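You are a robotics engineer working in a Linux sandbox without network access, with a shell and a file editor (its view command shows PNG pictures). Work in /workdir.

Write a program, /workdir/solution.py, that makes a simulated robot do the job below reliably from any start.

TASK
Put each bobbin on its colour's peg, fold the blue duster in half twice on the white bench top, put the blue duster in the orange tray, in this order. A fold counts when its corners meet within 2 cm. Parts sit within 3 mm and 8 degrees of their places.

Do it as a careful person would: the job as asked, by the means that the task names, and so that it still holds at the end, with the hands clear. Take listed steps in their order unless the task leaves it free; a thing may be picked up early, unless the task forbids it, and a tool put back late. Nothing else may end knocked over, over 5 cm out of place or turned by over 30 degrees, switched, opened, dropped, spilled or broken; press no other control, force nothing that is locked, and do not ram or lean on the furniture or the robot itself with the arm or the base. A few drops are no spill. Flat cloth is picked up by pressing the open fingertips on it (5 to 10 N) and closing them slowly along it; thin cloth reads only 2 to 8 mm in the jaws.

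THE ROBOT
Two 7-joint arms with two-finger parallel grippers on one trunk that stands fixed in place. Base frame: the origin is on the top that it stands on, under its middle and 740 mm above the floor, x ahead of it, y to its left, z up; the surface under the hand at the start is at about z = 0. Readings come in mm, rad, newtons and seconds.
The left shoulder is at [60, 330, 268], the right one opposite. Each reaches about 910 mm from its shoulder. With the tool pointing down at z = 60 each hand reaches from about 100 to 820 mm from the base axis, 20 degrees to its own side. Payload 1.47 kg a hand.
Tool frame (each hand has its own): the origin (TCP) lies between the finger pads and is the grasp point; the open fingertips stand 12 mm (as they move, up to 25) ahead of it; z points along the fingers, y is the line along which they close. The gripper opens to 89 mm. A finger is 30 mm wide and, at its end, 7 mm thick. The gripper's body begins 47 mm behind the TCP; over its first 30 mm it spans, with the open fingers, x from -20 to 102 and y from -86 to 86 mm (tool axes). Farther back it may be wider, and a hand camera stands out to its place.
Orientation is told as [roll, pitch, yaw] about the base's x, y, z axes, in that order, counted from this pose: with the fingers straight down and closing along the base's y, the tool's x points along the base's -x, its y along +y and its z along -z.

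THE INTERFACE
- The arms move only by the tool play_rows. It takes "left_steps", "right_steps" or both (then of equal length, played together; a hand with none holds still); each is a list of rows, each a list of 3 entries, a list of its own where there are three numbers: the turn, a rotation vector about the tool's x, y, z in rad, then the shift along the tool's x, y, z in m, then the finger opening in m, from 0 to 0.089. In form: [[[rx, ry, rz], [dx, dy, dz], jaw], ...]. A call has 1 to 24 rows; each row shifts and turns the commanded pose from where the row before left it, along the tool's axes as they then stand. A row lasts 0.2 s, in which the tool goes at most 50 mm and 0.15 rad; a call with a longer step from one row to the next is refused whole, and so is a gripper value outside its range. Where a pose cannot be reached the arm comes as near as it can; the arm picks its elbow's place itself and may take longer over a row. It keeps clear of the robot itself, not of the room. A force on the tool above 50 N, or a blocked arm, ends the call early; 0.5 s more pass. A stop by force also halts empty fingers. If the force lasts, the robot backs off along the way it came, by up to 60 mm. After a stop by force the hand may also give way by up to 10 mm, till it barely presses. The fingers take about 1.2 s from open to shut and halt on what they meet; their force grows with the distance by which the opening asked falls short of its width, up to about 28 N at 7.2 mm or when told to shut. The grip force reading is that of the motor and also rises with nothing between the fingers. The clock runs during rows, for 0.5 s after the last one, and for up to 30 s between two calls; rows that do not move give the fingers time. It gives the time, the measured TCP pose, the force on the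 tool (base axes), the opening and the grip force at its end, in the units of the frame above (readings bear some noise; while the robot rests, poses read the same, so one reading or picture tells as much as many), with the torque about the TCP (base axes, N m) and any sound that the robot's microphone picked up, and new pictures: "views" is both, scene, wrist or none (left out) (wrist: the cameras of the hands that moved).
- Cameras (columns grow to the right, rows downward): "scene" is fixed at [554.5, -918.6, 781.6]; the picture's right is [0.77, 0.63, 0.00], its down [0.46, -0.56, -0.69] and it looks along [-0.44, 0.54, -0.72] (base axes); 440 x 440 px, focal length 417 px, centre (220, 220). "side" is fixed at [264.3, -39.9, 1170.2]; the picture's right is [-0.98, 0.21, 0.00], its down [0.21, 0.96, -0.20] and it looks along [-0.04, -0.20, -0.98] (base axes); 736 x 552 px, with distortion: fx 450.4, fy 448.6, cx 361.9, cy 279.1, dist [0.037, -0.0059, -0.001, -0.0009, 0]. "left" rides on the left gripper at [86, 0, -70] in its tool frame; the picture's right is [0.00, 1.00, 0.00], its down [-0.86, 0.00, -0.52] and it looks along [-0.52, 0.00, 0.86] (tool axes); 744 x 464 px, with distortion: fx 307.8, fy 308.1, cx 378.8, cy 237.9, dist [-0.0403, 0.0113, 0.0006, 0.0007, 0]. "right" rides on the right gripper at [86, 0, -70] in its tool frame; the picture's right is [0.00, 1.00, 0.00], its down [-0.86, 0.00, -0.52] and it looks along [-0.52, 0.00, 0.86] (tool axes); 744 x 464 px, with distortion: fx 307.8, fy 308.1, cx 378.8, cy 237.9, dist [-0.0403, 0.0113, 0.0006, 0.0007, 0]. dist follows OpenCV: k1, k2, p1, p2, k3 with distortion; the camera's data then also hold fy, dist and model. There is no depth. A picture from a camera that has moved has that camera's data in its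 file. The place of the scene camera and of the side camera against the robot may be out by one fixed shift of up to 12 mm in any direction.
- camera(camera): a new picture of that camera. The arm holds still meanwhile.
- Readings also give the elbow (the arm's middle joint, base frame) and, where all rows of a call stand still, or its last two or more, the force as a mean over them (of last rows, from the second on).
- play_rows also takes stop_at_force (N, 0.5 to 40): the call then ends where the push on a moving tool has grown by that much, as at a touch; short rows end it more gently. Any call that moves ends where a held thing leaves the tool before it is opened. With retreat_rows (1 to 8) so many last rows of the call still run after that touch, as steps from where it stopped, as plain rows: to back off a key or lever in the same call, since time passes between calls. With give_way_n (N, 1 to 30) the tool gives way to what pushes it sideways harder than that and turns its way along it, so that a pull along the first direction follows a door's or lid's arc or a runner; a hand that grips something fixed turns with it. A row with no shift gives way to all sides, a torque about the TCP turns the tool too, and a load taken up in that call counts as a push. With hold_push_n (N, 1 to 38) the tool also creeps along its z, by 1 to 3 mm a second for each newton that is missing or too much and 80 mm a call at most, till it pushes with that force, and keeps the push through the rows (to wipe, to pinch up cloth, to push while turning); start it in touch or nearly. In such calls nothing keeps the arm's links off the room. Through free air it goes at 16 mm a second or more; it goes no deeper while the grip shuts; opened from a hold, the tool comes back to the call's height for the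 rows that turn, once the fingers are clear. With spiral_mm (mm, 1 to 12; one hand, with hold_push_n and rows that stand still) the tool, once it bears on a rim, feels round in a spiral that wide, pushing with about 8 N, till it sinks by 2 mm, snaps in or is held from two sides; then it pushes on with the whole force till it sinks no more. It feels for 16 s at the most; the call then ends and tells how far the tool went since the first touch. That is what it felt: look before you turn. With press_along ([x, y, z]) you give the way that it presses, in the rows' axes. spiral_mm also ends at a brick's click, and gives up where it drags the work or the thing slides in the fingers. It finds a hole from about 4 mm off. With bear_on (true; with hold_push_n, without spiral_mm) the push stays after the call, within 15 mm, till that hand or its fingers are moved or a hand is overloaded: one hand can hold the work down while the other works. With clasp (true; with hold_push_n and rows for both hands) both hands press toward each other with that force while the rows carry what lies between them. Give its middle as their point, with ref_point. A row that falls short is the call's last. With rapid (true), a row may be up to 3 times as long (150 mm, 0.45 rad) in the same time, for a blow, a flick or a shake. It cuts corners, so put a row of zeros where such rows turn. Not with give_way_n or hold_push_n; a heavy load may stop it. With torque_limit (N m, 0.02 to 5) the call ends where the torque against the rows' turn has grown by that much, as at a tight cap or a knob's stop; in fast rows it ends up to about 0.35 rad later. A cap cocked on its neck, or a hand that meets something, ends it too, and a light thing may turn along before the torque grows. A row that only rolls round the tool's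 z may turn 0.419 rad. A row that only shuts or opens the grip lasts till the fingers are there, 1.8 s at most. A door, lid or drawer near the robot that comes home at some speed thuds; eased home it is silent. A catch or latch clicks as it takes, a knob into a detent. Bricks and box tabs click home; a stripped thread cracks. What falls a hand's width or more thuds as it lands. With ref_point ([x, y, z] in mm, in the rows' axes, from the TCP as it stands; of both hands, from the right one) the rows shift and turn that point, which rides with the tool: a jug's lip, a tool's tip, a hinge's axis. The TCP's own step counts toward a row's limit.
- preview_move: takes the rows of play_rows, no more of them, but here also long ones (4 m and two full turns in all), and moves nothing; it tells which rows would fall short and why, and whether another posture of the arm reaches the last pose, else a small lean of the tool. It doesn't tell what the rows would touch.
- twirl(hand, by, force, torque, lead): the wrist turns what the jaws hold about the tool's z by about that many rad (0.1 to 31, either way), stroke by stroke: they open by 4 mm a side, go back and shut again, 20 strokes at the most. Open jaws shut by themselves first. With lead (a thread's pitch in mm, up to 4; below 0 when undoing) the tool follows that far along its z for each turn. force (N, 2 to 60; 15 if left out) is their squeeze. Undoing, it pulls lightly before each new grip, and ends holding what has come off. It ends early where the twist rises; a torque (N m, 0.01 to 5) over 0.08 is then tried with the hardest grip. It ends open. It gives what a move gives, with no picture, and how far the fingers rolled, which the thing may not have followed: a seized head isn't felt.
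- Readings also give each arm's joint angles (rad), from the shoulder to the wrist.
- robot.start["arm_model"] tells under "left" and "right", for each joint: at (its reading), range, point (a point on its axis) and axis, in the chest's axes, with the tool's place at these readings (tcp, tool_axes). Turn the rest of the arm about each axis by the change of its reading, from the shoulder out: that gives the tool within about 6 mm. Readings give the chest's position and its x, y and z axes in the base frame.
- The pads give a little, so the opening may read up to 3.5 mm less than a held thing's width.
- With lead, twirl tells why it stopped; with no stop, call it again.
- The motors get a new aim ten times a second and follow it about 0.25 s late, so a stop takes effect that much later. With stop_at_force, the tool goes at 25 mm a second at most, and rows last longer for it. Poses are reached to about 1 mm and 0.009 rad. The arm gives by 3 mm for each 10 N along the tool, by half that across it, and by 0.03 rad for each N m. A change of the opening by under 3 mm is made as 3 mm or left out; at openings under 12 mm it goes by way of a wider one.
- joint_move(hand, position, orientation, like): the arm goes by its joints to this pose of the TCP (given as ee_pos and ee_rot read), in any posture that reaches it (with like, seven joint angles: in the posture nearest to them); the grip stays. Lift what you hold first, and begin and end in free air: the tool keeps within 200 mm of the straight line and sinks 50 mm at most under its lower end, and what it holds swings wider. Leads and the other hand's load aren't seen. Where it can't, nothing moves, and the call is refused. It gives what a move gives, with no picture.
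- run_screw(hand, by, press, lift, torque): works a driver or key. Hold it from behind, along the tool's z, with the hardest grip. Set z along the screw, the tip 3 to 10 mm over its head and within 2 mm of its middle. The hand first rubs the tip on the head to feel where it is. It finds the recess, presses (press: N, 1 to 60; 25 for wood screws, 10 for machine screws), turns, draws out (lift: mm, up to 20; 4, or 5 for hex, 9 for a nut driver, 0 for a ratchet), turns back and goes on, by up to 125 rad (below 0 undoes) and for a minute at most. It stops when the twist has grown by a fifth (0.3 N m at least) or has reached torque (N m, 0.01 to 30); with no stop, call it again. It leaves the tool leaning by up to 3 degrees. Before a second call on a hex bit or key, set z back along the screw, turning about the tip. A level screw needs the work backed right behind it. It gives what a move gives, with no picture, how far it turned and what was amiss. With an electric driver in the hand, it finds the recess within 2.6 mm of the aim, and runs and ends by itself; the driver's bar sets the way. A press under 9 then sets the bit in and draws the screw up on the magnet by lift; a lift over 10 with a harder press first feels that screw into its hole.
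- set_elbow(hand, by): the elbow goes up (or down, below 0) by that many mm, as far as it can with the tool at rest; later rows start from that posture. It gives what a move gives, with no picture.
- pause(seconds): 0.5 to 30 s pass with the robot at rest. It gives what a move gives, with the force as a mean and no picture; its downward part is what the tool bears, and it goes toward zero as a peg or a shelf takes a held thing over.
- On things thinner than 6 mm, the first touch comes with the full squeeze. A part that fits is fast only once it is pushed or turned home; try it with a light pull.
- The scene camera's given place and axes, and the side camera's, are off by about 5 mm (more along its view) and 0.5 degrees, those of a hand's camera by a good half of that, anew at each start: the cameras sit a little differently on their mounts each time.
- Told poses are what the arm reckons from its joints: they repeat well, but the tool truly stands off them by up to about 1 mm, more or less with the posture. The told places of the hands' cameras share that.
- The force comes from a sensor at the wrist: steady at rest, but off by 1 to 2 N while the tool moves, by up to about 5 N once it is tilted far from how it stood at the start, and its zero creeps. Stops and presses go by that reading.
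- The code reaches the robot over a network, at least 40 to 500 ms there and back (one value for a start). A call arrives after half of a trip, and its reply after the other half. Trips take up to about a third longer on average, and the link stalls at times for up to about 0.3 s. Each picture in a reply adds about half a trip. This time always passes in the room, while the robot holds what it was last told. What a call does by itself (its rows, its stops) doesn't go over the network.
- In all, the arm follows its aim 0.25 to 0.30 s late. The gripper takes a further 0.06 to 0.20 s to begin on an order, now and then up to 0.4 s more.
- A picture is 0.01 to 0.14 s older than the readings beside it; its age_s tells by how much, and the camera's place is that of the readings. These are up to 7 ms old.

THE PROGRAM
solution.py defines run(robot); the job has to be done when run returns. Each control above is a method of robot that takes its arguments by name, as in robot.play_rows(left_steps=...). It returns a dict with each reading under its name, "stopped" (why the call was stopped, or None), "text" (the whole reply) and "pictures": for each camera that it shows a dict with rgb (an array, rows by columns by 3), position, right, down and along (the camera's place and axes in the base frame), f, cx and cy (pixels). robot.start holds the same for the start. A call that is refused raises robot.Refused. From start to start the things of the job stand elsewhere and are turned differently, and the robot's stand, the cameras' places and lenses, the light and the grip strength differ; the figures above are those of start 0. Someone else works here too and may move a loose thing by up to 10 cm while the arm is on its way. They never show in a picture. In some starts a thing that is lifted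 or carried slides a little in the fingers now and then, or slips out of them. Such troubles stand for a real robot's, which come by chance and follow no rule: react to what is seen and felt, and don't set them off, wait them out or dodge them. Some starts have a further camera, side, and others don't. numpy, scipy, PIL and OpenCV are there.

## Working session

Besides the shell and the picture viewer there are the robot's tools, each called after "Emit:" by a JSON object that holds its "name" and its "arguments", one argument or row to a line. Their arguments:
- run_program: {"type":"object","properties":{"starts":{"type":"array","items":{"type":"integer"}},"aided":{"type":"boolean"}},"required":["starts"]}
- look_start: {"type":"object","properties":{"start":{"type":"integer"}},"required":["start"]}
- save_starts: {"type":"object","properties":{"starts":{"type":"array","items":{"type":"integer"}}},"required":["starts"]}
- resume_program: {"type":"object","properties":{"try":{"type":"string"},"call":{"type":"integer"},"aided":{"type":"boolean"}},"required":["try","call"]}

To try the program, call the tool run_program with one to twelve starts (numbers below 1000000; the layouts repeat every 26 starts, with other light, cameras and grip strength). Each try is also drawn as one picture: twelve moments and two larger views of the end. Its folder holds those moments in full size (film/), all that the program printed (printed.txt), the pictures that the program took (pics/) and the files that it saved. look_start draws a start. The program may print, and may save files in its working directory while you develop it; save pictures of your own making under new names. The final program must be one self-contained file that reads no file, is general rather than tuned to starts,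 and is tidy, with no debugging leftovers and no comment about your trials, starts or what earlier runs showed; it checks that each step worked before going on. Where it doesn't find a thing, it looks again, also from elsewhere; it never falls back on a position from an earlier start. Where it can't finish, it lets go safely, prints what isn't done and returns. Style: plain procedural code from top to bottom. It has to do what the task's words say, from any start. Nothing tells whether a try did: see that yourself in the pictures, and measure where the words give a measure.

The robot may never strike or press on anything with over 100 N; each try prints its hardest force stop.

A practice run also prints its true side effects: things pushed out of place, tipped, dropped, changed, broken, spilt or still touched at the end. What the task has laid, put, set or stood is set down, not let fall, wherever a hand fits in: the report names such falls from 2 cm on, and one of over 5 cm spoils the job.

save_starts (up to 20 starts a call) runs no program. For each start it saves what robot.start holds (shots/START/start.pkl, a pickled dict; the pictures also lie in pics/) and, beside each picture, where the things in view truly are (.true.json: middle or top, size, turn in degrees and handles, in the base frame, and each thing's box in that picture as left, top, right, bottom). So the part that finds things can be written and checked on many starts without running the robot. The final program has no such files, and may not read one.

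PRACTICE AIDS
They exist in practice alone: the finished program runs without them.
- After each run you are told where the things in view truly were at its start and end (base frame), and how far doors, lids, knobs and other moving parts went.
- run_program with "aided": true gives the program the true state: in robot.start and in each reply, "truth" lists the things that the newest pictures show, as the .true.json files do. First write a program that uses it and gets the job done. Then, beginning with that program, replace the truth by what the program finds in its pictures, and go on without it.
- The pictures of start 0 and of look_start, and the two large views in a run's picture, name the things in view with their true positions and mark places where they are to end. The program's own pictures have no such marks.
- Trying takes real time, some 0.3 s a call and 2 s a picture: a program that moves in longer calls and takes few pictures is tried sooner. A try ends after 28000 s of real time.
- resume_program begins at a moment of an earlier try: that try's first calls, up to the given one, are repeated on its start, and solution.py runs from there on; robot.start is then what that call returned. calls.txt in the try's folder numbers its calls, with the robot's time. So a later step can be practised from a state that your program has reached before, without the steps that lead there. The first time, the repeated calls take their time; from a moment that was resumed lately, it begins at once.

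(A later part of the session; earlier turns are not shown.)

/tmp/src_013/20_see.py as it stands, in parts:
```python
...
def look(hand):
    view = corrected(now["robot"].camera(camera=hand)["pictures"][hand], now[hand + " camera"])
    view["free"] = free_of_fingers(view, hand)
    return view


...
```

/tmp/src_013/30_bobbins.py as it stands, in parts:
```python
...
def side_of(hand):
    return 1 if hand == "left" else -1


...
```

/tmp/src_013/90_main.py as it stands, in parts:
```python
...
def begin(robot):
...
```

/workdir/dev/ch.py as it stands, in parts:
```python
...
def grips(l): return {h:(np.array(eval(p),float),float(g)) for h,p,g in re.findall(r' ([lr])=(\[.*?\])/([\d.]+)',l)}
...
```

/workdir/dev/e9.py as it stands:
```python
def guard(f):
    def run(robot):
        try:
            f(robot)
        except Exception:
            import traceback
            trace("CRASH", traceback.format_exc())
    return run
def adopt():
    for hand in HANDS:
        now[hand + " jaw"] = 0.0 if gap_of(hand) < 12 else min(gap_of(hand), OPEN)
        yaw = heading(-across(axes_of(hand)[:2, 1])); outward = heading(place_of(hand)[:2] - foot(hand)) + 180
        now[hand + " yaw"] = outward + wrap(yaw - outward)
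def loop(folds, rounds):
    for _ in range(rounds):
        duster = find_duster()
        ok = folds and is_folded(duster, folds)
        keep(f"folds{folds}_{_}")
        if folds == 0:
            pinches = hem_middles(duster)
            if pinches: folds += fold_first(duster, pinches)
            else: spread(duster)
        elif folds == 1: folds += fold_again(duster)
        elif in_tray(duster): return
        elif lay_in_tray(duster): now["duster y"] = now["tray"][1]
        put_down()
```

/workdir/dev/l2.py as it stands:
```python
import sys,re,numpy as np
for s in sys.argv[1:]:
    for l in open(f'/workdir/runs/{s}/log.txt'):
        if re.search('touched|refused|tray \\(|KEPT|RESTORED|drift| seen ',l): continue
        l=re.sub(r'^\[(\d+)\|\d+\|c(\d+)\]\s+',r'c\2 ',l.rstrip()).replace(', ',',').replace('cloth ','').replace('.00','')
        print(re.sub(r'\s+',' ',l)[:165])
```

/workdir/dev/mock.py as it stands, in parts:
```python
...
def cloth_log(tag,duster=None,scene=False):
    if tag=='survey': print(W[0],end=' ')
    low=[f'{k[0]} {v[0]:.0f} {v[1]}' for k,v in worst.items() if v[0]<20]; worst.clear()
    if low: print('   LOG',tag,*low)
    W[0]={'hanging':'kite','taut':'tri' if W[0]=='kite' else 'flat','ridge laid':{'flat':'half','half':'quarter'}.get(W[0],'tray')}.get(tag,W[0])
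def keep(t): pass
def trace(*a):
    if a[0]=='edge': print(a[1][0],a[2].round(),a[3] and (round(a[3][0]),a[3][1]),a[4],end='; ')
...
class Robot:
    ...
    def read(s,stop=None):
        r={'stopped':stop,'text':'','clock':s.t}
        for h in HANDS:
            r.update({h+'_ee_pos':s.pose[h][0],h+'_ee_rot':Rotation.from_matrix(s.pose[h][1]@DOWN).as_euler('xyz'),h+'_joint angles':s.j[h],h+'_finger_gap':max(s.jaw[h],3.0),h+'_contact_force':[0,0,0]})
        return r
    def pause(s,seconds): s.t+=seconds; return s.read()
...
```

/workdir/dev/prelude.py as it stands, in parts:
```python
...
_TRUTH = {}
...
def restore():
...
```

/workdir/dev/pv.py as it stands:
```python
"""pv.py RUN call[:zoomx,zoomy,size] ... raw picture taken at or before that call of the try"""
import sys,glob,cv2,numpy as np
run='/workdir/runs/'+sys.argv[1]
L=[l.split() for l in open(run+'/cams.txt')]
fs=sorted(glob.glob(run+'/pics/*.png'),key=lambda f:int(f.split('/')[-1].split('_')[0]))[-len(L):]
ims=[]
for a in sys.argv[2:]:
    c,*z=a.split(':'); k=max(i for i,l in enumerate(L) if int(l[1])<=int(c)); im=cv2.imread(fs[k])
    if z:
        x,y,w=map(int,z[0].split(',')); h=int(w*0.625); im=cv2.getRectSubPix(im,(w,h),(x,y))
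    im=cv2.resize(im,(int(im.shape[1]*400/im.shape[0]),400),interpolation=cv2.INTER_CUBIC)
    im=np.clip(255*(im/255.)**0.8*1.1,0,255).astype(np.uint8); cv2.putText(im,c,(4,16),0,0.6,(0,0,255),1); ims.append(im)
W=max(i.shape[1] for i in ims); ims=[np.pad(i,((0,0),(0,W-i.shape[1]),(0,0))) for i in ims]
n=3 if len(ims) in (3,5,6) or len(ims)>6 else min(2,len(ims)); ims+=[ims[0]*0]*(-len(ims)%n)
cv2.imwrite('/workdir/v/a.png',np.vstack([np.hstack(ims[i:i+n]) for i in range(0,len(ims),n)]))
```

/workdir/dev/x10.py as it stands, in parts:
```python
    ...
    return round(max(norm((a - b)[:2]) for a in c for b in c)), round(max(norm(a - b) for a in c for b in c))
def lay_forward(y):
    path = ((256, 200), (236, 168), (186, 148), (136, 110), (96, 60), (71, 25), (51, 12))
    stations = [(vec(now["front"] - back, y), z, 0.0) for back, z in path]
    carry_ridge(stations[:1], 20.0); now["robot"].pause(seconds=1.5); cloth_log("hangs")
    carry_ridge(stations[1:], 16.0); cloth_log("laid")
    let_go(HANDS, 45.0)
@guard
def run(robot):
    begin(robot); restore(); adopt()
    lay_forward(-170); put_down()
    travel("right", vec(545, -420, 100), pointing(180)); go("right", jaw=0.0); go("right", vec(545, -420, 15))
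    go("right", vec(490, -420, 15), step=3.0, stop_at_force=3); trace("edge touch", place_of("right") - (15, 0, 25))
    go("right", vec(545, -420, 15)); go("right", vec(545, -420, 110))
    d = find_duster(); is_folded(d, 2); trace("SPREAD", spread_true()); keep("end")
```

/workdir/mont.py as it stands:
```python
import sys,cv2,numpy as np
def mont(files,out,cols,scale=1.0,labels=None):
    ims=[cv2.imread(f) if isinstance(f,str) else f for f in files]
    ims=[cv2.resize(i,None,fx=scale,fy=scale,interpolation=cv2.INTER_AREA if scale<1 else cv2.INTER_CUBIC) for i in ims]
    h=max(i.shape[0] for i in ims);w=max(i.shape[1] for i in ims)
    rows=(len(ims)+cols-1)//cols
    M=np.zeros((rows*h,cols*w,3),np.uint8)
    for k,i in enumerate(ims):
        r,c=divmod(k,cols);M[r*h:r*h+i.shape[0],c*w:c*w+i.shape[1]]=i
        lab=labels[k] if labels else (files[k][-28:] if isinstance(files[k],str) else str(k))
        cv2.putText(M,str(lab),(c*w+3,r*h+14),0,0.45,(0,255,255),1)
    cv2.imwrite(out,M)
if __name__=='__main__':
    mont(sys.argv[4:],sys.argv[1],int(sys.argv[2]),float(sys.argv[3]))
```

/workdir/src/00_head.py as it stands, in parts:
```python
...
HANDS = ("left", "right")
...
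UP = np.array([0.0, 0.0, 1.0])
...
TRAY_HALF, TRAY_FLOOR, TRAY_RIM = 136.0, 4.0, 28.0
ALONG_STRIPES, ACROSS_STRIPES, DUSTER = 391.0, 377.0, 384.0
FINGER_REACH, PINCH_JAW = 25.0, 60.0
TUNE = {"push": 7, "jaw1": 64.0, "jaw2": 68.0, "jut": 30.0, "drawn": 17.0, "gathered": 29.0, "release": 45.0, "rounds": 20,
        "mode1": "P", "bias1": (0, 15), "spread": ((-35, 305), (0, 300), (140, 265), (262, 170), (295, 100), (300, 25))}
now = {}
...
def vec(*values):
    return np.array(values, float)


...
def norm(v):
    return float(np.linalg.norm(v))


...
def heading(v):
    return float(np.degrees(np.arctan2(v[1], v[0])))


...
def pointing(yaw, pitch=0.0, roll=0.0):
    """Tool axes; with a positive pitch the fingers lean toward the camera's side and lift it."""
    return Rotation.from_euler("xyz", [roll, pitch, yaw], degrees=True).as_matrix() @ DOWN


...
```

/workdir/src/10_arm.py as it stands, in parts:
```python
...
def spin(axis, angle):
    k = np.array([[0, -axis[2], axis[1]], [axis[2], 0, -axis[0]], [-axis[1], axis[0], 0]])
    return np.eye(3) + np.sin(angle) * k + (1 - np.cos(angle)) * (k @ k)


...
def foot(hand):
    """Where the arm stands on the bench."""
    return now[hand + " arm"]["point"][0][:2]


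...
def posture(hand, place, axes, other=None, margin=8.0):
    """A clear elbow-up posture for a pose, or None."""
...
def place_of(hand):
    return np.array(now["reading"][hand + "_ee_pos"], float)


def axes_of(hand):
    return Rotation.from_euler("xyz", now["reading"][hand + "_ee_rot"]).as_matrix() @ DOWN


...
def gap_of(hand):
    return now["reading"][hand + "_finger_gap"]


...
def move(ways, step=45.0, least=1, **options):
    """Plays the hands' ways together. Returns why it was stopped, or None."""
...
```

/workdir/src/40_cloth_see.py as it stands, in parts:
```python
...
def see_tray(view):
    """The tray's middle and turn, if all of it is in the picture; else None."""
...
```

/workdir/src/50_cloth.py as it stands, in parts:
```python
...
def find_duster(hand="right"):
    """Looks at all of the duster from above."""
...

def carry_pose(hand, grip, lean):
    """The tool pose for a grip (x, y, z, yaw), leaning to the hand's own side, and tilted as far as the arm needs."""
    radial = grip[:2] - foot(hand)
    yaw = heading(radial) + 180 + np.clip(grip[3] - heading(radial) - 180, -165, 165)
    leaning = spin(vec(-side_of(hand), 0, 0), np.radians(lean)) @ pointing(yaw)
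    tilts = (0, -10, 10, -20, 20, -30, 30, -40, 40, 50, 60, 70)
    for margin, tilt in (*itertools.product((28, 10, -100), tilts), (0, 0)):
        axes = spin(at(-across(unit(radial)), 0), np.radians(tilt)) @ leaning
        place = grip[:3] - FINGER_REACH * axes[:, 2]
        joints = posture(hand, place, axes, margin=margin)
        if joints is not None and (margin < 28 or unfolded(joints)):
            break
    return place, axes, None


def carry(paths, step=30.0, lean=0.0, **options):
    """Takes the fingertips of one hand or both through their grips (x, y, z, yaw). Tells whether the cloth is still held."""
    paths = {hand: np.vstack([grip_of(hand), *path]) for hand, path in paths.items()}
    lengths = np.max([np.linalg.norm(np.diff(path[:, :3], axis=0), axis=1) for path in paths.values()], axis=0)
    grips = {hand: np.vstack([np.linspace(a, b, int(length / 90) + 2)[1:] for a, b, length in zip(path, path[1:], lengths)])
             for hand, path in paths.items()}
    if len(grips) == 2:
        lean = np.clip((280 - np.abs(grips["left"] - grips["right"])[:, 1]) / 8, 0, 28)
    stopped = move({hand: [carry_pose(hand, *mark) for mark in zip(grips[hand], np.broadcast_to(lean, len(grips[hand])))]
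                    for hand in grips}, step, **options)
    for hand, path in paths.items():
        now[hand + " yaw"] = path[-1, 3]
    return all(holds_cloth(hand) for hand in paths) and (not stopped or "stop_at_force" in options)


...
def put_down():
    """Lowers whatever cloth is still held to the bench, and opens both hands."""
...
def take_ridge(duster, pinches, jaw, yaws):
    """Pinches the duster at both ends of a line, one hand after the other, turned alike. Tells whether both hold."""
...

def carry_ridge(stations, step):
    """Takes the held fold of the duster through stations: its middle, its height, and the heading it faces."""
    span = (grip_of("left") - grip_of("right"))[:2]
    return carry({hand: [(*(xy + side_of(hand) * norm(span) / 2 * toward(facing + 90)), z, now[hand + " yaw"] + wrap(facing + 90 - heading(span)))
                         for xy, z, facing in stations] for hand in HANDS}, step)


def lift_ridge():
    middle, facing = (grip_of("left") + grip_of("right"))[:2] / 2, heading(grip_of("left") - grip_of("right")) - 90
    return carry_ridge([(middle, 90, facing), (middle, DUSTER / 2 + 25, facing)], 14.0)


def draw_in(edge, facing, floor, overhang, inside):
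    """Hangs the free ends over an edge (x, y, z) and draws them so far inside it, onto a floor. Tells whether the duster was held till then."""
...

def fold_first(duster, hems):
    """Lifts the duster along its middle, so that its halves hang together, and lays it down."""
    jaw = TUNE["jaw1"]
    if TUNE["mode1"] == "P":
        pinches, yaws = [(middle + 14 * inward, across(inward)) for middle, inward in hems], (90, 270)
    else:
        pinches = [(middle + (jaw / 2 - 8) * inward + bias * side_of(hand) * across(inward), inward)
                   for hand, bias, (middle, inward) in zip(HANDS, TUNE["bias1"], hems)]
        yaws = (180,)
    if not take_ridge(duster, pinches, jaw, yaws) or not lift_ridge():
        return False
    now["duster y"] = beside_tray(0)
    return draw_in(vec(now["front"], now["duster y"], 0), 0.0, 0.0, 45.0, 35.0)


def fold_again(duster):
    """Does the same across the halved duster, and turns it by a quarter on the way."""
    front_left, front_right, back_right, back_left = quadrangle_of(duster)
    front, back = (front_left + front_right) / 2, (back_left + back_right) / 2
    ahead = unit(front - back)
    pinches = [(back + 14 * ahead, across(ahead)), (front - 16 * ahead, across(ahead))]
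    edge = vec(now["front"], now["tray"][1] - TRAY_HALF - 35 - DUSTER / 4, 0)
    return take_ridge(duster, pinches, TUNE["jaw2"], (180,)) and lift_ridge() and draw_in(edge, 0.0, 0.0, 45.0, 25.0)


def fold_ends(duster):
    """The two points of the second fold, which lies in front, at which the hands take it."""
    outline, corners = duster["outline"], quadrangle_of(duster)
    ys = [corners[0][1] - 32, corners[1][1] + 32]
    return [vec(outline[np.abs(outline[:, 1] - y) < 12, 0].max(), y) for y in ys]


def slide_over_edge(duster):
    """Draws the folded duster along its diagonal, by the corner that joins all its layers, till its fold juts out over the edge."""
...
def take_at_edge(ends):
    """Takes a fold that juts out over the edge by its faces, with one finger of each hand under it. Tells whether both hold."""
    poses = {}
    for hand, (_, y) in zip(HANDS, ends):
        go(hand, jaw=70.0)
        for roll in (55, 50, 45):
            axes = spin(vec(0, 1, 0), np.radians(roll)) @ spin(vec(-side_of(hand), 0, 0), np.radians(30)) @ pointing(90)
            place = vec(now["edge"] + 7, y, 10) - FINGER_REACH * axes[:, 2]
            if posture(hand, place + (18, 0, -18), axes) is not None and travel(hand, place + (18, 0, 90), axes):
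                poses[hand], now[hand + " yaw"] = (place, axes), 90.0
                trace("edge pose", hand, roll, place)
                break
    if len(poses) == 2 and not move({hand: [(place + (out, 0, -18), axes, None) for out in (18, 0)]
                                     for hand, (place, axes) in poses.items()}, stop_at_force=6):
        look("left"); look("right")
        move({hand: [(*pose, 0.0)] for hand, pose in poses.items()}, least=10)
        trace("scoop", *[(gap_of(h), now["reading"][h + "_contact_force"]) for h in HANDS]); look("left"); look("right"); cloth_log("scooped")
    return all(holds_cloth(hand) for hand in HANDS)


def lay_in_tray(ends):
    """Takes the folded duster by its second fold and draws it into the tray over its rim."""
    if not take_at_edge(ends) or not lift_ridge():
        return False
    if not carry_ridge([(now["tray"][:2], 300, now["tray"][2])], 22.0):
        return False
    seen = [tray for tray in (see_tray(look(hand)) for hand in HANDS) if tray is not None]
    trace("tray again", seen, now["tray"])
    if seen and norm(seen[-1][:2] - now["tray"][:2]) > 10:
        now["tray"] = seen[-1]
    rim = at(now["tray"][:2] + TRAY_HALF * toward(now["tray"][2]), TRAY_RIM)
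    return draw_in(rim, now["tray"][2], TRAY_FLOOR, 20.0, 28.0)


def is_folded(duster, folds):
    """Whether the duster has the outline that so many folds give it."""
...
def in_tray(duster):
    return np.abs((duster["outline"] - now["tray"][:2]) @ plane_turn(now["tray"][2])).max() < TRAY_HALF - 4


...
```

```bash
cd /workdir && cat dev/t30.py dev/mock.py dev/off.py | head -150; grep -n "def park" -A32 src/*.py | cut -d- -f3- | head -80
```

```text
import pickle,glob,sys
exec(open('/workdir/solution.py').read().split('_STATES.append')[0])
s=pickle.load(open('runs/020_start6/state_end.pkl','rb')); now.update(s)
for hand,front,y in (('left',460,-80),('left',460,-50),('left',510,-30),('left',510,0),('left',510,75),('right',460,-220),('right',510,-170),('right',510,-140),('right',510,-75)):
    now['front']=front-8; out=[]
    for lam in (0,15,25,35,45):
        best=None
        for rho in range(20,91,5):
            ax=spin(vec(0,1,0),np.radians(rho))@spin(vec(-side_of(hand),0,0),np.radians(lam))@pointing(180+90*side_of(hand))
            if all(posture(hand,vec(front+dx,y,z)-25*ax[:,2],ax) is not None for dx,z in ((24,-10),(24,80))): best=rho
        out.append((lam,best))
    print(hand,front,y,out)
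exec(open('/workdir/dev/off.py').read())
np.set_printoptions(precision=0)
layout=int(sys.argv[1]); T=truth(layout)
FRONT=round(T['cloth tray']['top'][0]+190,-1); TY=T['cloth tray']['top'][1]; TX=FRONT-190
LO=np.array([-300.,-1100.])
def base():
    im=np.zeros((1100,2100,3),np.uint8); im[:]=(40,65,55)
    im[int(FRONT-680-LO[0]):int(FRONT-LO[0]), int(TY-1025-LO[1]):int(TY+255-LO[1])]=165
    im[int(TX-136-LO[0]):int(TX+136-LO[0]), int(TY-136-LO[1]):int(TY+136-LO[1])]=(160,85,45)
    return im
def poly(pts,ang=0):
    im=base(); m=np.zeros(im.shape[:2],np.uint8)
    cv2.fillPoly(m,[(np.array(pts)-LO)[:,::-1].round().astype(np.int32)],1)
    X,Y=np.nonzero(m); s=(X*toward(ang)[0]+Y*toward(ang)[1])%33<6
    im[X,Y]=np.where(s[:,None],(110,120,135),(50,65,95)); return im
h=T['bobbin holder']; now.update(front=FRONT,holder=vec(*h['centre'][:2],h['yaw']),tray=vec(TX,TY,0)); yc=beside_tray(0); ys=spreading_place()
rect=lambda x0,x1,y0,y1:[(x0,y0),(x1,y0),(x1,y1),(x0,y1)]
SK=float(sys.argv[2]) if len(sys.argv)>2 else 0
rot=lambda p:(np.array(p)-np.mean(p,axis=0))@plane_turn(SK).T+np.mean(p,axis=0)
x=FRONT-130; yl=min(TY-176,150)-60; ya=TY-136-55-16
STATES={'heap':poly([(x-110,yc-60),(x+20,yc-140),(x+80,yc-20),(x+40,yc+100),(x-90,yc+90)],20),
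 'kite':poly([(x,yl),(x+95,yl-95),(x,yl-490),(x-95,yl-95)],45), 'tri':poly([(FRONT-240,ya),(FRONT-60,ya-210),(FRONT-240,ya-360),(FRONT-250,ya-440)],40),
 'flat':poly(rect(FRONT-320,FRONT-30,ys-195,ys+195)), 'half':poly(rot(rect(FRONT-224,FRONT-35,yc-189,yc+189)),SK), 'quarter':poly(rect(FRONT-214,FRONT-25,TY-171-189,TY-171)), 'tray':poly(rect(TX-95,TX+95,TY-95,TY+95))}
W=['heap']; TAG=['']; worst={}
def cloth_log(tag,duster=None,scene=False):
    if tag=='survey': print(W[0],end=' ')
    low=[f'{k[0]} {v[0]:.0f} {v[1]}' for k,v in worst.items() if v[0]<20]; worst.clear()
    if low: print('   LOG',tag,*low)
    W[0]={'hanging':'kite','taut':'tri' if W[0]=='kite' else 'flat','ridge laid':{'flat':'half','half':'quarter'}.get(W[0],'tray')}.get(tag,W[0])
def keep(t): pass
def trace(*a):
    if a[0]=='edge': print(a[1][0],a[2].round(),a[3] and (round(a[3][0]),a[3][1]),a[4],end='; ')
st=pickle.load(open('/workdir/shots/0/start.pkl','rb'))
class Robot:
    class Refused(Exception): pass
    def __init__(s):
        s.start=st; s.j={h:np.array(st[h+'_joint angles']) for h in HANDS}; s.jaw={h:89. for h in HANDS}
        s.pose={h:forward(h,s.j[h])[:2] for h in HANDS}; s.t=0
    def read(s,stop=None):
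        r={'stopped':stop,'text':'','clock':s.t}
        for h in HANDS:
            r.update({h+'_ee_pos':s.pose[h][0],h+'_ee_rot':Rotation.from_matrix(s.pose[h][1]@DOWN).as_euler('xyz'),h+'_joint angles':s.j[h],h+'_finger_gap':max(s.jaw[h],3.0),h+'_contact_force':[0,0,0]})
        return r
    def pause(s,seconds): s.t+=seconds; return s.read()
    def preview_move(s,**k): return s.read()
    def joint_move(s,hand,position,orientation,like):
        s.j[hand]=np.array(like); s.pose[hand]=forward(hand,s.j[hand])[:2]; s.t+=2; return s.read()
    def play_rows(s,**k):
        s.t+=0.7
        for i in range(len(k.get('left_steps') or k['right_steps'])):
            s.t+=0.2
            for h in HANDS:
                if h+'_steps' not in k: continue
                r,d,jaw=k[h+'_steps'][i]; p,R=s.pose[h]
                assert norm(d)<=0.05 and norm(r)<=0.15 and 0<=jaw<=0.089,(r,d,jaw)
                s.pose[h]=(p+R@d*1000,R@Rotation.from_rotvec(r).as_matrix()); s.jaw[h]=jaw*1000
                j=inverse(h,*s.pose[h],s.j[h])
                if j is None: print('   UNREACH',h,s.pose[h][0],s.j[h].round(2).tolist())
                else: s.j[h]=j
                c=clearance(h,s.j[h],arm_balls(other_hand(h),s.j[other_hand(h)]))
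                if c<worst.get(h,(999,))[0]: worst[h]=(c,s.pose[h][0].round().astype(int).tolist())
                if 'stop_at_force' in k and s.pose[h][0][2]<26: return s.read('touch')
        return s.read()
    def camera(s,camera):
        p,R=s.pose[camera]; F=R@np.array([[0,1,0],[-0.8554,0,-0.518],[-0.518,0,0.8554]]).T
        pic={'position':p+R@[86,0,-70],'right':F[:,0],'down':F[:,1],'along':F[:,2],'f':308,'cx':372,'cy':232,'rgb':None}
        v=corrected(pic,np.zeros(6)); px=np.dstack(np.meshgrid(np.arange(744),np.arange(464))).reshape(-1,2)
        xy=(on_level(v,px,2.0)-LO).reshape(464,744,2).astype(np.float32)
        pic['rgb']=cv2.remap(STATES[W[0]],xy[...,1],xy[...,0],cv2.INTER_LINEAR)
        return {'pictures':{camera:pic}}
robot=Robot(); begin(robot); now['reading']=robot.read()
h=T['bobbin holder']; now.update(front=FRONT,holder=vec(*h['centre'][:2],h['yaw']),colours=list(COLOURS))
TUNE['rounds']=6
fold_duster(); print('time',robot.t)
import sys, glob, json, pickle, os
src=''.join(open(f).read() for f in sorted(glob.glob('/workdir/src/*.py')))
def trace(*a): print(*a)
exec(src)
np.set_printoptions(precision=2,suppress=True,linewidth=200)
read_arm_model(pickle.load(open('/workdir/shots/0/start.pkl','rb')))
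now['front']=500.0
def truth(i):
    T = {}
    for j in (i%26, i%26 + 26):
        for f in glob.glob(f'/workdir/shots/{j}/pics/*.true.json'):
            for t in json.load(open(f))['things']: T[t['name']] = t
    return T
def loadview(f, gap=89, corr=np.zeros(6)):
    c = json.load(open(f.replace('.png', '.json')))
    c['rgb'] = cv2.imread(f)[:, :, ::-1].copy()
    v = corrected(c, corr)
    if 'scene' in f or 'side' in f:
        v['free']=np.full(c['rgb'].shape[:2],255,np.uint8); return v
    cam=np.array([[0,1,0],[-0.8554,0,-0.518],[-0.518,0,0.8554]]).T
    R=v['frame']@cam.T; p=v['place']-R@[86,0,-70]
    now['reading']={'right_ee_pos':p,'right_ee_rot':Rotation.from_matrix(R@DOWN).as_euler('xyz'),'right_finger_gap':gap}
    v['free']=free_of_fingers(v,'right'); v['tcp']=p; v['tool']=R
    return v
sys.path.insert(0,'/workdir')
from mont import mont
def load_state(run):
    f=sorted(glob.glob(run+'/state_*.pkl'))
    if f:
        s=pickle.load(open(f[0],'rb')); now.update({k:s[k] for k in ('front','holder','colours','left camera','right camera')})
def draw_duster(f, gap=89, true=None, lo=None, size=(300,620), scale=1.0):
    hand='left' if 'left' in f else 'right'
    v=loadview(f,gap,now.get(hand+' camera',np.zeros(6))); d=see_duster(v)
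    mid=d['middle'] if d else v['tcp'][:2]
    lo=mid-np.array(size)/2 if lo is None else np.array(lo,float)
    xy=grid(lo,lo+np.array(size)-0.01,1/scale); c,seen=sample(v,xy,3.0)
    im=np.ascontiguousarray(np.clip(c[...,::-1]*1.2,0,255).astype(np.uint8))
    px=lambda p:(int(round((p[1]-lo[1])*scale)),int(round((p[0]-lo[0])*scale)))
    if d:
        for p,h in zip(d['outline'][::2],d['hidden'][::2]): cv2.circle(im,px(p),0,(0,0,0) if h else (0,255,255),-1)
        for k in d['corners']:
            col=(0,200,0) if k['score']>0.35 else (0,0,255)
            if k['score']>0.1:
                for e,l in zip(k['edges'],k['lengths']): cv2.line(im,px(k['tip']),px(k['tip']+e*l),col,1)
            cv2.putText(im,'%d'%(100*k['score']),px(k['tip']-k['inward']*14+vec(4,-8)),0,0.45,col,1)
    for t in (true if true is not None else []): cv2.circle(im,px(t),4+int(min(t[2],60)/6),(255,0,255),1)
    cv2.putText(im,f.split('runs/')[-1].replace('/pics','').replace('start',''),(2,12),0,0.4,(0,0,0),1)
    return im,d
def tile(ims,cols,out='/workdir/v/a.png'):
    h=max(i.shape[0] for i in ims); w=max(i.shape[1] for i in ims)
    ims=[np.pad(i,((0,h-i.shape[0]),(0,w-i.shape[1]),(0,0))) for i in ims]
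    ims+=[np.zeros((h,w,3),np.uint8)]*(-len(ims)%cols)
    cv2.imwrite(out,np.vstack([np.hstack(ims[i:i+cols]) for i in range(0,len(ims),cols)]))
src/30_bobbins.py:14:def park(hand):
    """Takes an empty hand out of the way, high over its own side of the bench."""
    rise(hand, 110)
    for azimuth, height in ((20, 400), (45, 400), (0, 450)):
        azimuth *= side_of(hand)
        if travel(hand, at(foot(hand) + 340 * toward(azimuth), height), pointing(azimuth + 180)):
            return


def lookouts(hand):
    """Views of the bench from high up, from one place after another."""
    rise(hand, 110)
    for azimuth, reach, height, pitch in ((20, 380, 380, 12), (75, 380, 380, 12), (-35, 380, 380, 12),
                                          (-65, 380, 330, 0), (0, 300, 280, -5), (50, 450, 280, 5), (100, 300, 300, 0)):
        azimuth *= side_of(hand)
        if travel(hand, at(foot(hand) + reach * toward(azimuth), height), pointing(azimuth + 180, pitch)):
            yield look(hand)


def look_at(hand, xy, distance, turn=0.0, aside=0.0):
    """A view of a place on the bench, with the camera turned from its outer side by about that much; or None."""
    for lean, twist in itertools.product((0.0, 15.0, 30.0), (1.0, 0.6)):
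        yaw = heading(xy - foot(hand)) + 180 + turn * twist
        axes = pointing(yaw, 22 - lean)
        sight = unit(axes @ vec(-0.39, 0, 0.92))
        place = at(xy + aside * across(toward(yaw)), 0) - distance * sight - axes @ vec(86, 0, -70)
        place[2] = max(place[2], HOVER)
        if travel(hand, place, axes):
            return look(hand)
    return None


def survey():
```

```bash
cd /workdir && cat > dev/t32.py <<'EOF'
exec(open('/workdir/dev/off.py').read())
def edge_axes(hand, roll, lean): return spin(vec(0, 1, 0), np.radians(roll)) @ spin(vec(-side_of(hand), 0, 0), np.radians(lean)) @ pointing(90)
for front in (450,500):
  now['front']=front
  for lean in (15,24,30):
    print('front',front,'lean',lean)
    for hand in HANDS:
        out=[]
        for y in range(-400,260,60):
            best=[]
            for (x,z) in ((front-40,18),(front+17,10)):
                b=0
                for roll in range(20,76,5):
                    ax=edge_axes(hand,roll,lean)
                    j=posture(hand,vec(x,y+80*side_of(hand),z)-25*ax[:,2],ax,margin=-5)
                    if j is not None: b=roll
                best.append(b)
            out.append(f"{y}:{best[0]}/{best[1]}")
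        print('  ',hand[0],*out)
EOF
python3 dev/t32.py
```

```text
front 450 lean 15
   l -400:0/0 -340:35/20 -280:45/30 -220:60/45 -160:70/50 -100:75/60 -40:75/65 20:75/70 80:75/70 140:75/75 200:75/70
   r -400:75/60 -340:75/65 -280:75/70 -220:75/70 -160:75/75 -100:75/75 -40:75/70 20:75/65 80:75/60 140:70/55 200:60/45
front 450 lean 24
   l -400:30/0 -340:45/30 -280:60/40 -220:70/55 -160:75/60 -100:75/70 -40:75/75 20:75/75 80:75/75 140:75/75 200:75/75
   r -400:75/60 -340:75/65 -280:75/70 -220:75/75 -160:75/75 -100:75/75 -40:75/75 20:75/75 80:75/70 140:75/65 200:75/55
front 450 lean 30
   l -400:40/25 -340:55/40 -280:70/50 -220:75/60 -160:75/70 -100:75/75 -40:75/75 20:75/75 80:75/75 140:75/75 200:75/75
   r -400:75/60 -340:75/65 -280:75/75 -220:75/75 -160:75/75 -100:75/75 -40:75/75 20:75/75 80:75/75 140:75/75 200:75/65
front 500 lean 15
   l -400:0/0 -340:20/0 -280:35/20 -220:45/30 -160:55/40 -100:60/45 -40:70/50 20:70/55 80:75/55 140:75/60 200:75/60
   r -400:65/50 -340:70/50 -280:70/55 -220:75/55 -160:75/60 -100:75/60 -40:75/55 20:70/50 80:65/45 140:55/40 200:50/35
front 500 lean 24
   l -400:0/0 -340:30/20 -280:45/30 -220:55/40 -160:65/45 -100:70/55 -40:75/60 20:75/60 80:75/60 140:75/60 200:75/60
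   r -400:60/45 -340:70/50 -280:75/55 -220:75/60 -160:75/60 -100:75/65 -40:75/60 20:75/60 80:75/55 140:65/50 200:60/40
front 500 lean 30
   l -400:25/0 -340:40/25 -280:55/35 -220:65/45 -160:75/55 -100:75/60 -40:75/65 20:75/65 80:75/65 140:75/65 200:75/65
   r -400:60/45 -340:70/50 -280:75/60 -220:75/60 -160:75/65 -100:75/65 -40:75/65 20:75/65 80:75/60 140:75/55 200:65/50
```

```bash
cd /workdir && python3 - <<'EOF'
import re
p='src/50_cloth.py'; s=open(p).read()
def sub(a,b):
    global s
    assert s.count(a)==1,(s.count(a),a); s=s.replace(a,b)
sub('''def carry_pose(hand, grip, lean):
    """The tool pose for a grip (x, y, z, yaw), leaning to the hand's own side, and tilted as far as the arm needs."""
    radial = grip[:2] - foot(hand)
    yaw = heading(radial) + 180 + np.clip(grip[3] - heading(radial) - 180, -165, 165)
    leaning = spin(vec(-side_of(hand), 0, 0), np.radians(lean)) @ pointing(yaw)
    tilts = (0, -10, 10, -20, 20, -30, 30, -40, 40, 50, 60, 70)
    for margin, tilt in (*itertools.product((28, 10, -100), tilts), (0, 0)):
''','''def slanted(hand, yaw, lean, bow):
    """Tool axes for a hand that leans to its own side and bows forward, so that its fingers point back."""
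    return spin(vec(0, 1, 0), np.radians(bow)) @ spin(vec(-side_of(hand), 0, 0), np.radians(lean)) @ pointing(yaw)


def carry_pose(hand, grip, lean, bow):
    """The tool pose for a grip (x, y, z, yaw), slanted, and tilted as far as the arm needs."""
    radial = grip[:2] - foot(hand)
    leaning = slanted(hand, heading(radial) + 180 + np.clip(grip[3] - heading(radial) - 180, -165, 165), lean, bow)
    tilts = (0, -10, 10, -20, 20, -30, 30, -40, 40, 50, 60, 70)
    for margin, tilt in (*itertools.product((-5,) if bow > 30 else (28, 10, -100), tilts), (0, 0)):
''')
sub('''def carry(paths, step=30.0, lean=0.0, **options):''','''def carry(paths, step=30.0, lean=0.0, bow=0.0, **options):''')
sub('''        lean = np.clip((280 - np.abs(grips["left"] - grips["right"])[:, 1]) / 8, 0, 28)
    stopped = move({hand: [carry_pose(hand, *mark) for mark in zip(grips[hand], np.broadcast_to(lean, len(grips[hand])))]
                    for hand in grips}, step, **options)
''','''        lean = np.clip((280 - np.abs(grips["left"] - grips["right"])[:, 1]) / 5, 0, 28)
    count = len(next(iter(grips.values())))
    slants = np.broadcast_to(lean, count), np.linspace(0, bow, count + 1)[1:]
    stopped = move({hand: [carry_pose(hand, *mark) for mark in zip(grips[hand], *slants)] for hand in grips}, step, **options)
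''')
sub('''def carry_ridge(stations, step):''','''def carry_ridge(stations, step, bow=0.0):''')
sub('''                         for xy, z, facing in stations] for hand in HANDS}, step)''','''                         for xy, z, facing in stations] for hand in HANDS}, step, bow=bow)''')
sub('''def fold_first(duster, hems):''','''def lay_forward(y):
    """Lays the hanging duster down with its fold in front. The hands bow as they come down, so the layers stay level with each other."""
    path = ((256, 200), (236, 168), (186, 148), (136, 110), (96, 62), (66, 32), (38, 17))
    stations = [(vec(now["front"] - back, y), z, 0.0) for back, z in path]
    laid = carry_ridge(stations[:1], 20.0) and now["robot"].pause(seconds=1.5)
    cloth_log("ridge hangs")
    laid = laid and carry_ridge(stations[1:4], 16.0) and carry_ridge(stations[4:], 12.0, TUNE["bow"])
    cloth_log("ridge laid")
    if laid:
        lifts = {hand: 13 * np.sign(axes_of(hand)[2, 1]) * axes_of(hand)[:, 1] for hand in HANDS}
        move({hand: [(place_of(hand) + lifts[hand], None, 30.0)] for hand in HANDS}, least=6)
        move({hand: [(place_of(hand) - 40 * axes_of(hand)[:, 2] + z * UP, None, None) for z in (0, 60)] for hand in HANDS}, 12.0)
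    return laid


def fold_first(duster, hems):''')
sub('''    edge = vec(now["front"], now["tray"][1] - TRAY_HALF - 35 - DUSTER / 4, 0)
    return take_ridge(duster, pinches, TUNE["jaw2"], (180,)) and lift_ridge() and draw_in(edge, 0.0, 0.0, 45.0, 25.0)
''','''    now["duster y"] = min(now["tray"][1] - TRAY_HALF - 75 - DUSTER / 4, 70)
    return take_ridge(duster, pinches, TUNE["jaw2"], (180,)) and lift_ridge() and lay_forward(now["duster y"])
''')
sub('''ys = [corners[0][1] - 32, corners[1][1] + 32]''','''ys = [corners[0][1] - 27, corners[1][1] + 27]''')
sub('''        for roll in (55, 50, 45):
            axes = spin(vec(0, 1, 0), np.radians(roll)) @ spin(vec(-side_of(hand), 0, 0), np.radians(30)) @ pointing(90)
''','''        for roll in (55, 50, 45):
            axes = slanted(hand, 90, 28, roll)
''')
sub('''        look("left"); look("right")
''','')
sub('''        trace("scoop", *[(gap_of(h), now["reading"][h + "_contact_force"]) for h in HANDS]); look("left"); look("right"); cloth_log("scooped")
''','''        cloth_log("scooped")
''')
sub('''    if not carry_ridge([(now["tray"][:2], 300, now["tray"][2])], 22.0):
        return False
    seen = [tray for tray in (see_tray(look(hand)) for hand in HANDS) if tray is not None]
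    trace("tray again", seen, now["tray"])
    if seen and norm(seen[-1][:2] - now["tray"][:2]) > 10:
        now["tray"] = seen[-1]
''','''    if not carry_ridge([(now["tray"][:2] + (TRAY_HALF + 70, 0), 260, 0.0)], 22.0):
        return False
    seen = see_tray(look("left"))
    trace("tray again", seen, now["tray"])
    if seen is not None and norm(seen[:2] - now["tray"][:2]) > 10:
        now["tray"] = seen
''')
open(p,'w').write(s)
p='src/00_head.py'; s=open(p).read()
sub('"push": 7,','"push": 7, "bow": 55.0,')
open(p,'w').write(s)
EOF
cat >> dev/e9.py <<'EOF'
def spread_true():
    c = np.array(_TRUTH['blue duster']['own_corners'], float)
    return round(max(norm((a - b)[:2]) for a in c for b in c)), round(max(norm(a - b) for a in c for b in c))
EOF
cat > dev/x13.py <<'EOF'
@guard
def run(robot):
    begin(robot); restore(); adopt()
    now["duster y"] = -132
    lay_forward(-132); put_down()
    d = find_duster(); is_folded(d, 2); trace("SPREAD", spread_true()); keep("quarter"); slide_over_edge(d); put_down()
    d = find_duster(); is_folded(d, 2); trace("ends", now["edge"], fold_ends(d)); keep("jut")
    lay_in_tray(fold_ends(d)); put_down(); now["duster y"] = now["tray"][1]
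    d = find_duster(); is_folded(d, 2); trace("SPREAD", spread_true(), in_tray(d))
EOF
python3 build.py dev/e9.py dev/x13.py runs/020_start6/state_folds1_1.pkl
```

```text
runs/020_start6/state_folds1_1.pkl call [('295', '496.1', 'joint_move'), ('296', '496.3', 'camera')]
1848 lines
```

Emit:
{"name": "resume_program", "arguments": {
  "try": "020_start6",
  "call": 323,
  "aided": true
}}

```text
start 6: the program ran to its end; ended at 696 s after 73 calls; force stops 0; side effects: none; picture: runs/032_start6/film.png
truly, at the start (base frame, mm): bobbin holder middle [65.0, -575.0, 24.0], turned -81.0 degrees; red wire bobbin middle [318.0, -352.0, 23.0], turned 164.0 degrees; white wire bobbin middle [199.0, -453.0, 23.0], turned 115.0 degrees; green wire bobbin middle [412.0, -632.0, 23.0], turned 101.0 degrees; blue wire bobbin middle [197.0, -535.0, 23.0], turned -91.0 degrees; black wire bobbin middle [240.0, -322.0, 23.0], turned -150.0 degrees; yellow wire bobbin middle [413.0, -450.0, 23.0], turned 79.0 degrees; blue duster middle [370.0, -168.0, 22.0], its own corners [[358.0, -209.0, 1.0], [272.0, -123.0, 1.0], [432.0, -167.0, 1.0], [373.0, -247.0, 14.0]], 21% lying open; white bench top top [160.0, -210.0, 0.0], turned 90.0 degrees; cloth tray top [310.0, 175.0, 4.0], turned 90.0 degrees; orange tray middle [310.0, 175.0, 14.0], turned 90.0 degrees
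truly, at the end (base frame, mm): bobbin holder middle [65.0, -575.0, 24.0], turned -80.0 degrees; red wire bobbin middle [20.0, -514.0, 33.0], turned 66.0 degrees; white wire bobbin middle [32.0, -581.0, 33.0], turned 56.0 degrees; green wire bobbin middle [43.0, -647.0, 33.0], turned 54.0 degrees; blue wire bobbin middle [87.0, -502.0, 33.0], turned -115.0 degrees; black wire bobbin middle [99.0, -570.0, 33.0], turned 113.0 degrees; yellow wire bobbin middle [110.0, -637.0, 33.0], turned 20.0 degrees; blue duster middle [302.0, 186.0, 11.0], its own corners [[400.0, 84.0, 8.0], [352.0, 90.0, 5.0], [384.0, 89.0, 7.0], [374.0, 77.0, 5.0]], 26% lying open; white bench top top [160.0, -210.0, 0.0], turned 90.0 degrees; cloth tray top [310.0, 175.0, 4.0], turned 90.0 degrees; orange tray middle [310.0, 175.0, 14.0], turned 90.0 degrees
```

```bash
cd /workdir && python3 dev/l2.py 032_start6; cat runs/032_start6/cams.txt | tr '\n' ';'
```

```text
c3 ridge hangs ((251,-217,37),(229,-222,48),(240,-225,34),(239,-226,43)) 0.06 top 237 l=[248,-54,199]/3.5 r=[248,-211,201]/4.4
c6 ridge laid ((317,-219,1),(314,-219,13),(298,-221,5),(306,-225,8)) 0.24 top 40 l=[465,-54,17]/3.5 r=[466,-208,18]/4.4
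c18 survey ((316,-220,1),(312,-220,13),(297,-222,4),(305,-226,7)) 0.26 top 19
c18 outline 2 ((503,-47),(496,-237),(295,-223),(308,-35)) [189.3 201. 188.5 195.2] 1.06
c18 SPREAD (19,19)
c22 corner left [502.8 -47.4] 1 ([504.7 -41. ],0.96,(102,120),(93.36,2.47,1.61))
c29 pinched left ((335,-202,1),(333,-201,13),(317,-204,6),(325,-208,8)) 0.25 top 27 l=[490,-57,9]/3.5
c31 slid ((366,-199,1),(363,-198,13),(348,-202,6),(356,-205,8)) 0.25 top 26 l=[509,-41,8]/3.5
c42 survey ((366,-199,1),(363,-198,13),(348,-202,5),(355,-205,8)) 0.25 top 34
c42 outline 2 ((528,-30),(537,-203),(347,-204),(343,-14)) [173.8 190.3 189.9 185.1] 1.11
c42 ends 510.83 ([542. -56.6],[ 545. -176.2])
c45 edge pose left 45 [533.4 -44.9 25.6]
c48 edge pose right 55 [ 535.9 -188. 22.7]
c51 scooped ((371,-195,1),(369,-193,13),(353,-196,6),(360,-199,8)) 0.23 top 31 l=[517,-58,10]/6.4 r=[518,-175,10]/15.2
c54 tray again [310.5 174. 0.7] [313. 178.5 0. ]
c57 ridge hangs ((464,99,84),(443,105,88),(454,96,78),(451,94,92)) 0.07 top 263 l=[479,237,236]/5.3 r=[477,119,236]/12.8
c60 ridge laid ((398,88,9),(351,93,5),(383,92,8),(374,80,5)) 0.21 top 44 l=[259,236,18]/5.5 r=[260,121,18]/12.1
c73 survey ((400,84,8),(352,90,5),(384,89,7),(374,77,5)) 0.26 top 46
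c73 outline 2 ((414,266),(395,85),(197,100),(202,281)) [181.2 198.3 180.6 211.9] 1.09
c73 SPREAD (48,48) True
1 3 scene 3.5 4.4;2 6 scene 3.5 4.4;3 18 right 88.4 88.4;4 22 left 59.6 88.4;5 29 scene 3.5 88.4;6 31 scene 3.5 88.4;7 42 right 88.9 88.4;8 51 scene 6.4 15.2;9 54 left 5.3 12.8;10 57 scene 5.3 12.8;11 60 scene 5.5 12.1;12 73 right 88.9 88.9;
```

```bash
cd /workdir && python3 dev/pv.py 032_start6 18:370,130,420 22 42:370,130,420 54 57 73:370,170,420
```

```text
(no output)
```

View /workdir/v/a.png

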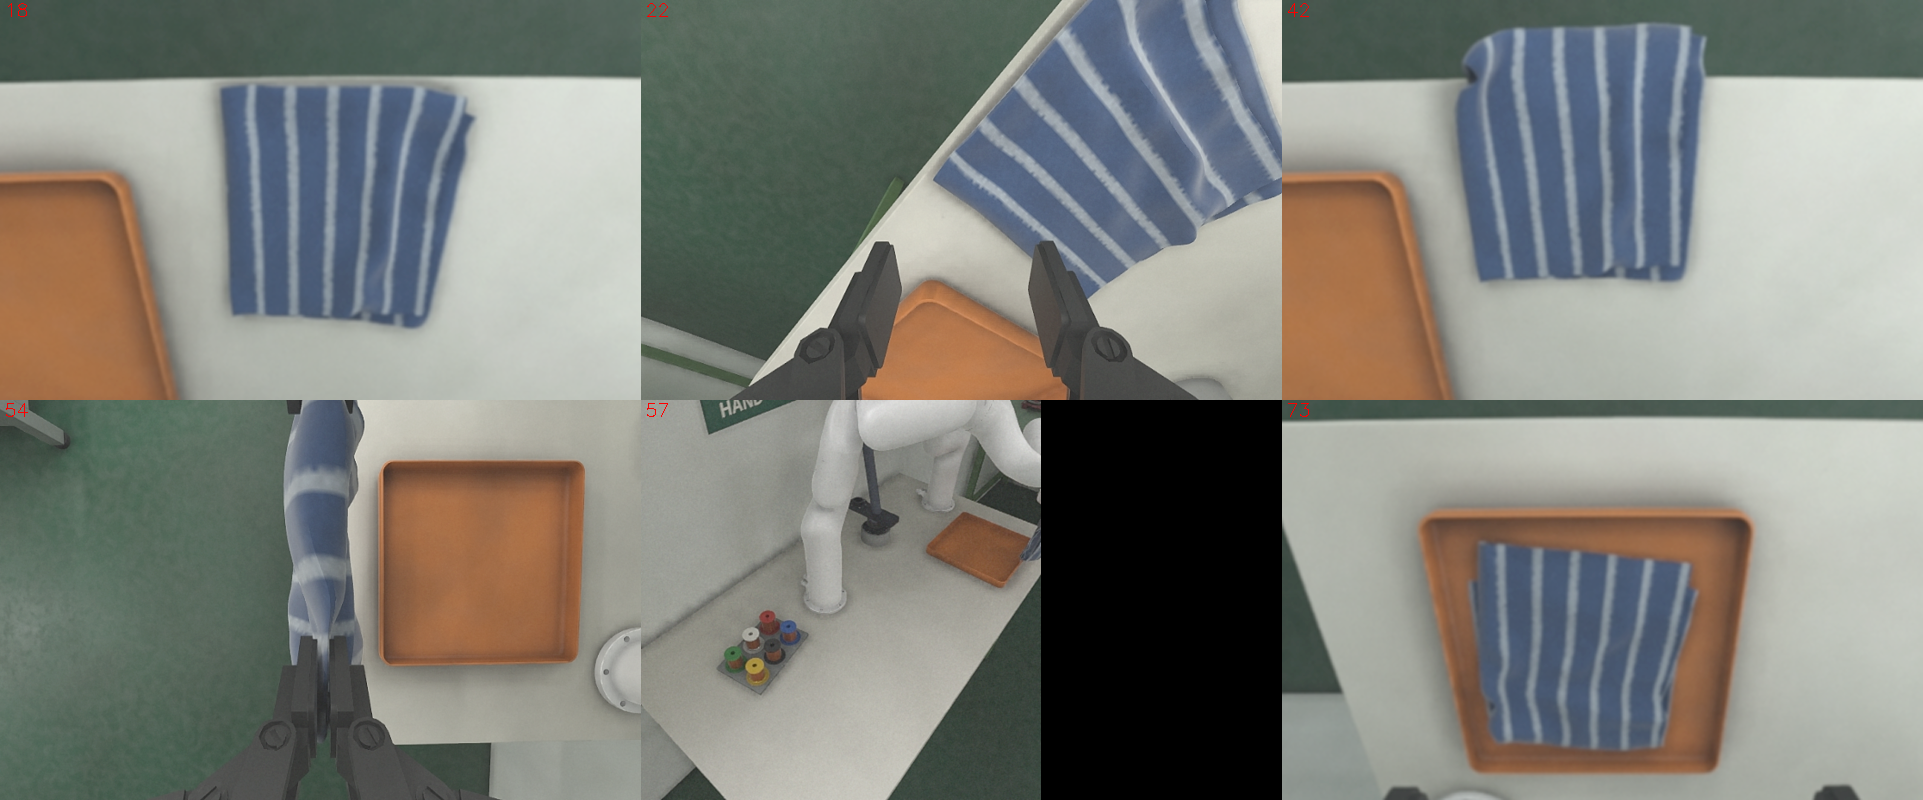

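```bash
cd /workdir && python3 - <<'EOF'
p='src/50_cloth.py'; s=open(p).read()
def sub(a,b):
    global s
    assert s.count(a)==1,(s.count(a),a); s=s.replace(a,b)
sub('''np.clip((280 - np.abs(grips["left"] - grips["right"])[:, 1]) / 5, 0, 28)''','''lean_at(np.abs(grips["left"] - grips["right"])[:, 1])''')
sub('''def slanted(hand''','''def lean_at(spacing):
    """How far both hands lean apart when they work so near to each other."""
    return np.clip((190 - spacing) / 4, 0, 28)


def slanted(hand''')
sub("(96, 62), (66, 32), (38, 17))","(101, 62), (76, 32), (54, 17))")
sub("((256, 200), (236, 168), (186, 148), (136, 110),","((266, 200), (246, 168), (196, 148), (146, 110),")
sub('''        for roll in (55, 50, 45):
            axes = slanted(hand, 90, 28, roll)
''','''        for roll in (55, 50, 45, 40):
            axes = slanted(hand, 90, lean_at(ends[0][1] - ends[1][1]), roll)
''')
open(p,'w').write(s)
p='src/00_head.py'; s=open(p).read()
sub('"bow": 55.0,','"bow": 50.0,'); sub('"jut": 30.0, "drawn": 17.0','"jut": 25.0, "drawn": 13.0')
open(p,'w').write(s)
EOF
python3 build.py dev/e9.py dev/x13.py runs/020_start6/state_folds1_1.pkl
```

```text
runs/020_start6/state_folds1_1.pkl call [('295', '496.1', 'joint_move'), ('296', '496.3', 'camera')]
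1853 lines
```

Emit:
{"name": "resume_program", "arguments": {
  "try": "020_start6",
  "call": 323,
  "aided": true
}}

```text
start 6: the program ran to its end; ended at 704 s after 74 calls; force stops 0; side effects: none; picture: runs/033_start6/film.png
truly, at the start (base frame, mm): bobbin holder middle [65.0, -575.0, 24.0], turned -81.0 degrees; red wire bobbin middle [318.0, -352.0, 23.0], turned 164.0 degrees; white wire bobbin middle [199.0, -453.0, 23.0], turned 115.0 degrees; green wire bobbin middle [412.0, -632.0, 23.0], turned 101.0 degrees; blue wire bobbin middle [197.0, -535.0, 23.0], turned -91.0 degrees; black wire bobbin middle [240.0, -322.0, 23.0], turned -150.0 degrees; yellow wire bobbin middle [413.0, -450.0, 23.0], turned 79.0 degrees; blue duster middle [370.0, -168.0, 22.0], its own corners [[358.0, -209.0, 1.0], [272.0, -123.0, 1.0], [432.0, -167.0, 1.0], [373.0, -247.0, 14.0]], 21% lying open; white bench top top [160.0, -210.0, 0.0], turned 90.0 degrees; cloth tray top [310.0, 175.0, 4.0], turned 90.0 degrees; orange tray middle [310.0, 175.0, 14.0], turned 90.0 degrees
truly, at the end (base frame, mm): bobbin holder middle [65.0, -575.0, 24.0], turned -80.0 degrees; red wire bobbin middle [20.0, -514.0, 33.0], turned 66.0 degrees; white wire bobbin middle [32.0, -581.0, 33.0], turned 56.0 degrees; green wire bobbin middle [43.0, -647.0, 33.0], turned 54.0 degrees; blue wire bobbin middle [87.0, -502.0, 33.0], turned -115.0 degrees; black wire bobbin middle [99.0, -570.0, 33.0], turned 113.0 degrees; yellow wire bobbin middle [110.0, -637.0, 33.0], turned 20.0 degrees; blue duster middle [307.0, 168.0, 10.0], its own corners [[372.0, 53.0, 16.0], [338.0, 81.0, 5.0], [377.0, 53.0, 11.0], [373.0, 52.0, 10.0]], 25% lying open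; white bench top top [160.0, -210.0, 0.0], turned 90.0 degrees; cloth tray top [310.0, 175.0, 4.0], turned 90.0 degrees; orange tray middle [310.0, 175.0, 14.0], turned 90.0 degrees
```

```bash
cd /workdir && python3 dev/l2.py 033_start6; cat runs/033_start6/cams.txt | tr '\n' ';'
```

```text
c3 ridge hangs ((238,-230,38),(218,-228,44),(229,-239,40),(229,-238,48)) 0.05 top 232 l=[237,-54,200]/3.5 r=[237,-211,201]/4.4
c6 ridge laid ((300,-232,1),(295,-226,14),(284,-231,9),(297,-232,12)) 0.25 top 39 l=[449,-54,16]/3.5 r=[450,-210,18]/4.4
c18 survey ((300,-232,1),(294,-225,14),(283,-231,9),(297,-231,12)) 0.27 top 19
c18 outline 2 ((478,-43),(481,-232),(279,-232),(285,-42)) [189.3 201.6 190.5 193. ] 1.06
c18 SPREAD (17,19)
c23 corner left [477.9 -43.1] 1 ([479.7 -35.6],0.88,(102,120),(86.40,5.22,2.38))
c30 pinched left ((310,-210,1),(305,-203,14),(293,-208,9),(307,-209,12)) 0.25 top 25 l=[466,-53,8]/6.4
c32 slid ((386,-193,1),(380,-187,13),(370,-194,4),(379,-196,8)) 0.24 top 26 l=[506,-16,8]/3.5
c43 survey ((386,-193,1),(380,-187,13),(370,-194,4),(379,-196,8)) 0.25 top 28
c43 outline 2 ((526,11),(541,-171),(368,-193),(343,-6)) [182.7 174.4 188.6 183.4] 1.10
c43 ends 511.02 ([538.5 -16. ],[ 546.5 -144. ])
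c46 edge pose left 40 [533.5 -9.3 28.5]
c49 edge pose right 50 [ 536.5 -150.7 25.5]
c52 scooped ((394,-195,1),(390,-189,13),(379,-195,6),(388,-198,9)) 0.23 top 30 l=[518,-16,10]/9.9 r=[520,-144,12]/6.4
c55 tray again [311.5 174. 0. ] [313. 178.5 0. ]
c58 ridge hangs ((479,63,104),(458,67,107),(470,60,94),(469,62,102)) 0.06 top 262 l=[479,241,236]/4.0 r=[479,114,237]/5.3
c61 ridge laid ((374,61,16),(334,76,5),(377,60,8),(373,60,9)) 0.20 top 47 l=[261,243,16]/3.5 r=[262,119,23]/6.4
c74 survey ((372,53,16),(338,81,5),(377,53,11),(373,52,10)) 0.25 top 42
c74 outline 2 ((425,235),(373,53),(194,104),(233,286)) [189.4 186.4 186.2 198. ] 1.10
c74 SPREAD (48,48) True
1 3 scene 3.5 4.4;2 6 scene 3.5 4.4;3 18 right 88.4 88.4;4 23 left 59.6 88.4;5 30 scene 6.4 88.4;6 32 scene 3.5 88.4;7 43 right 88.4 88.4;8 52 scene 9.9 6.4;9 55 left 4.4 5.3;10 58 scene 4.0 5.3;11 61 scene 3.5 6.4;12 74 right 88.9 88.9;
```

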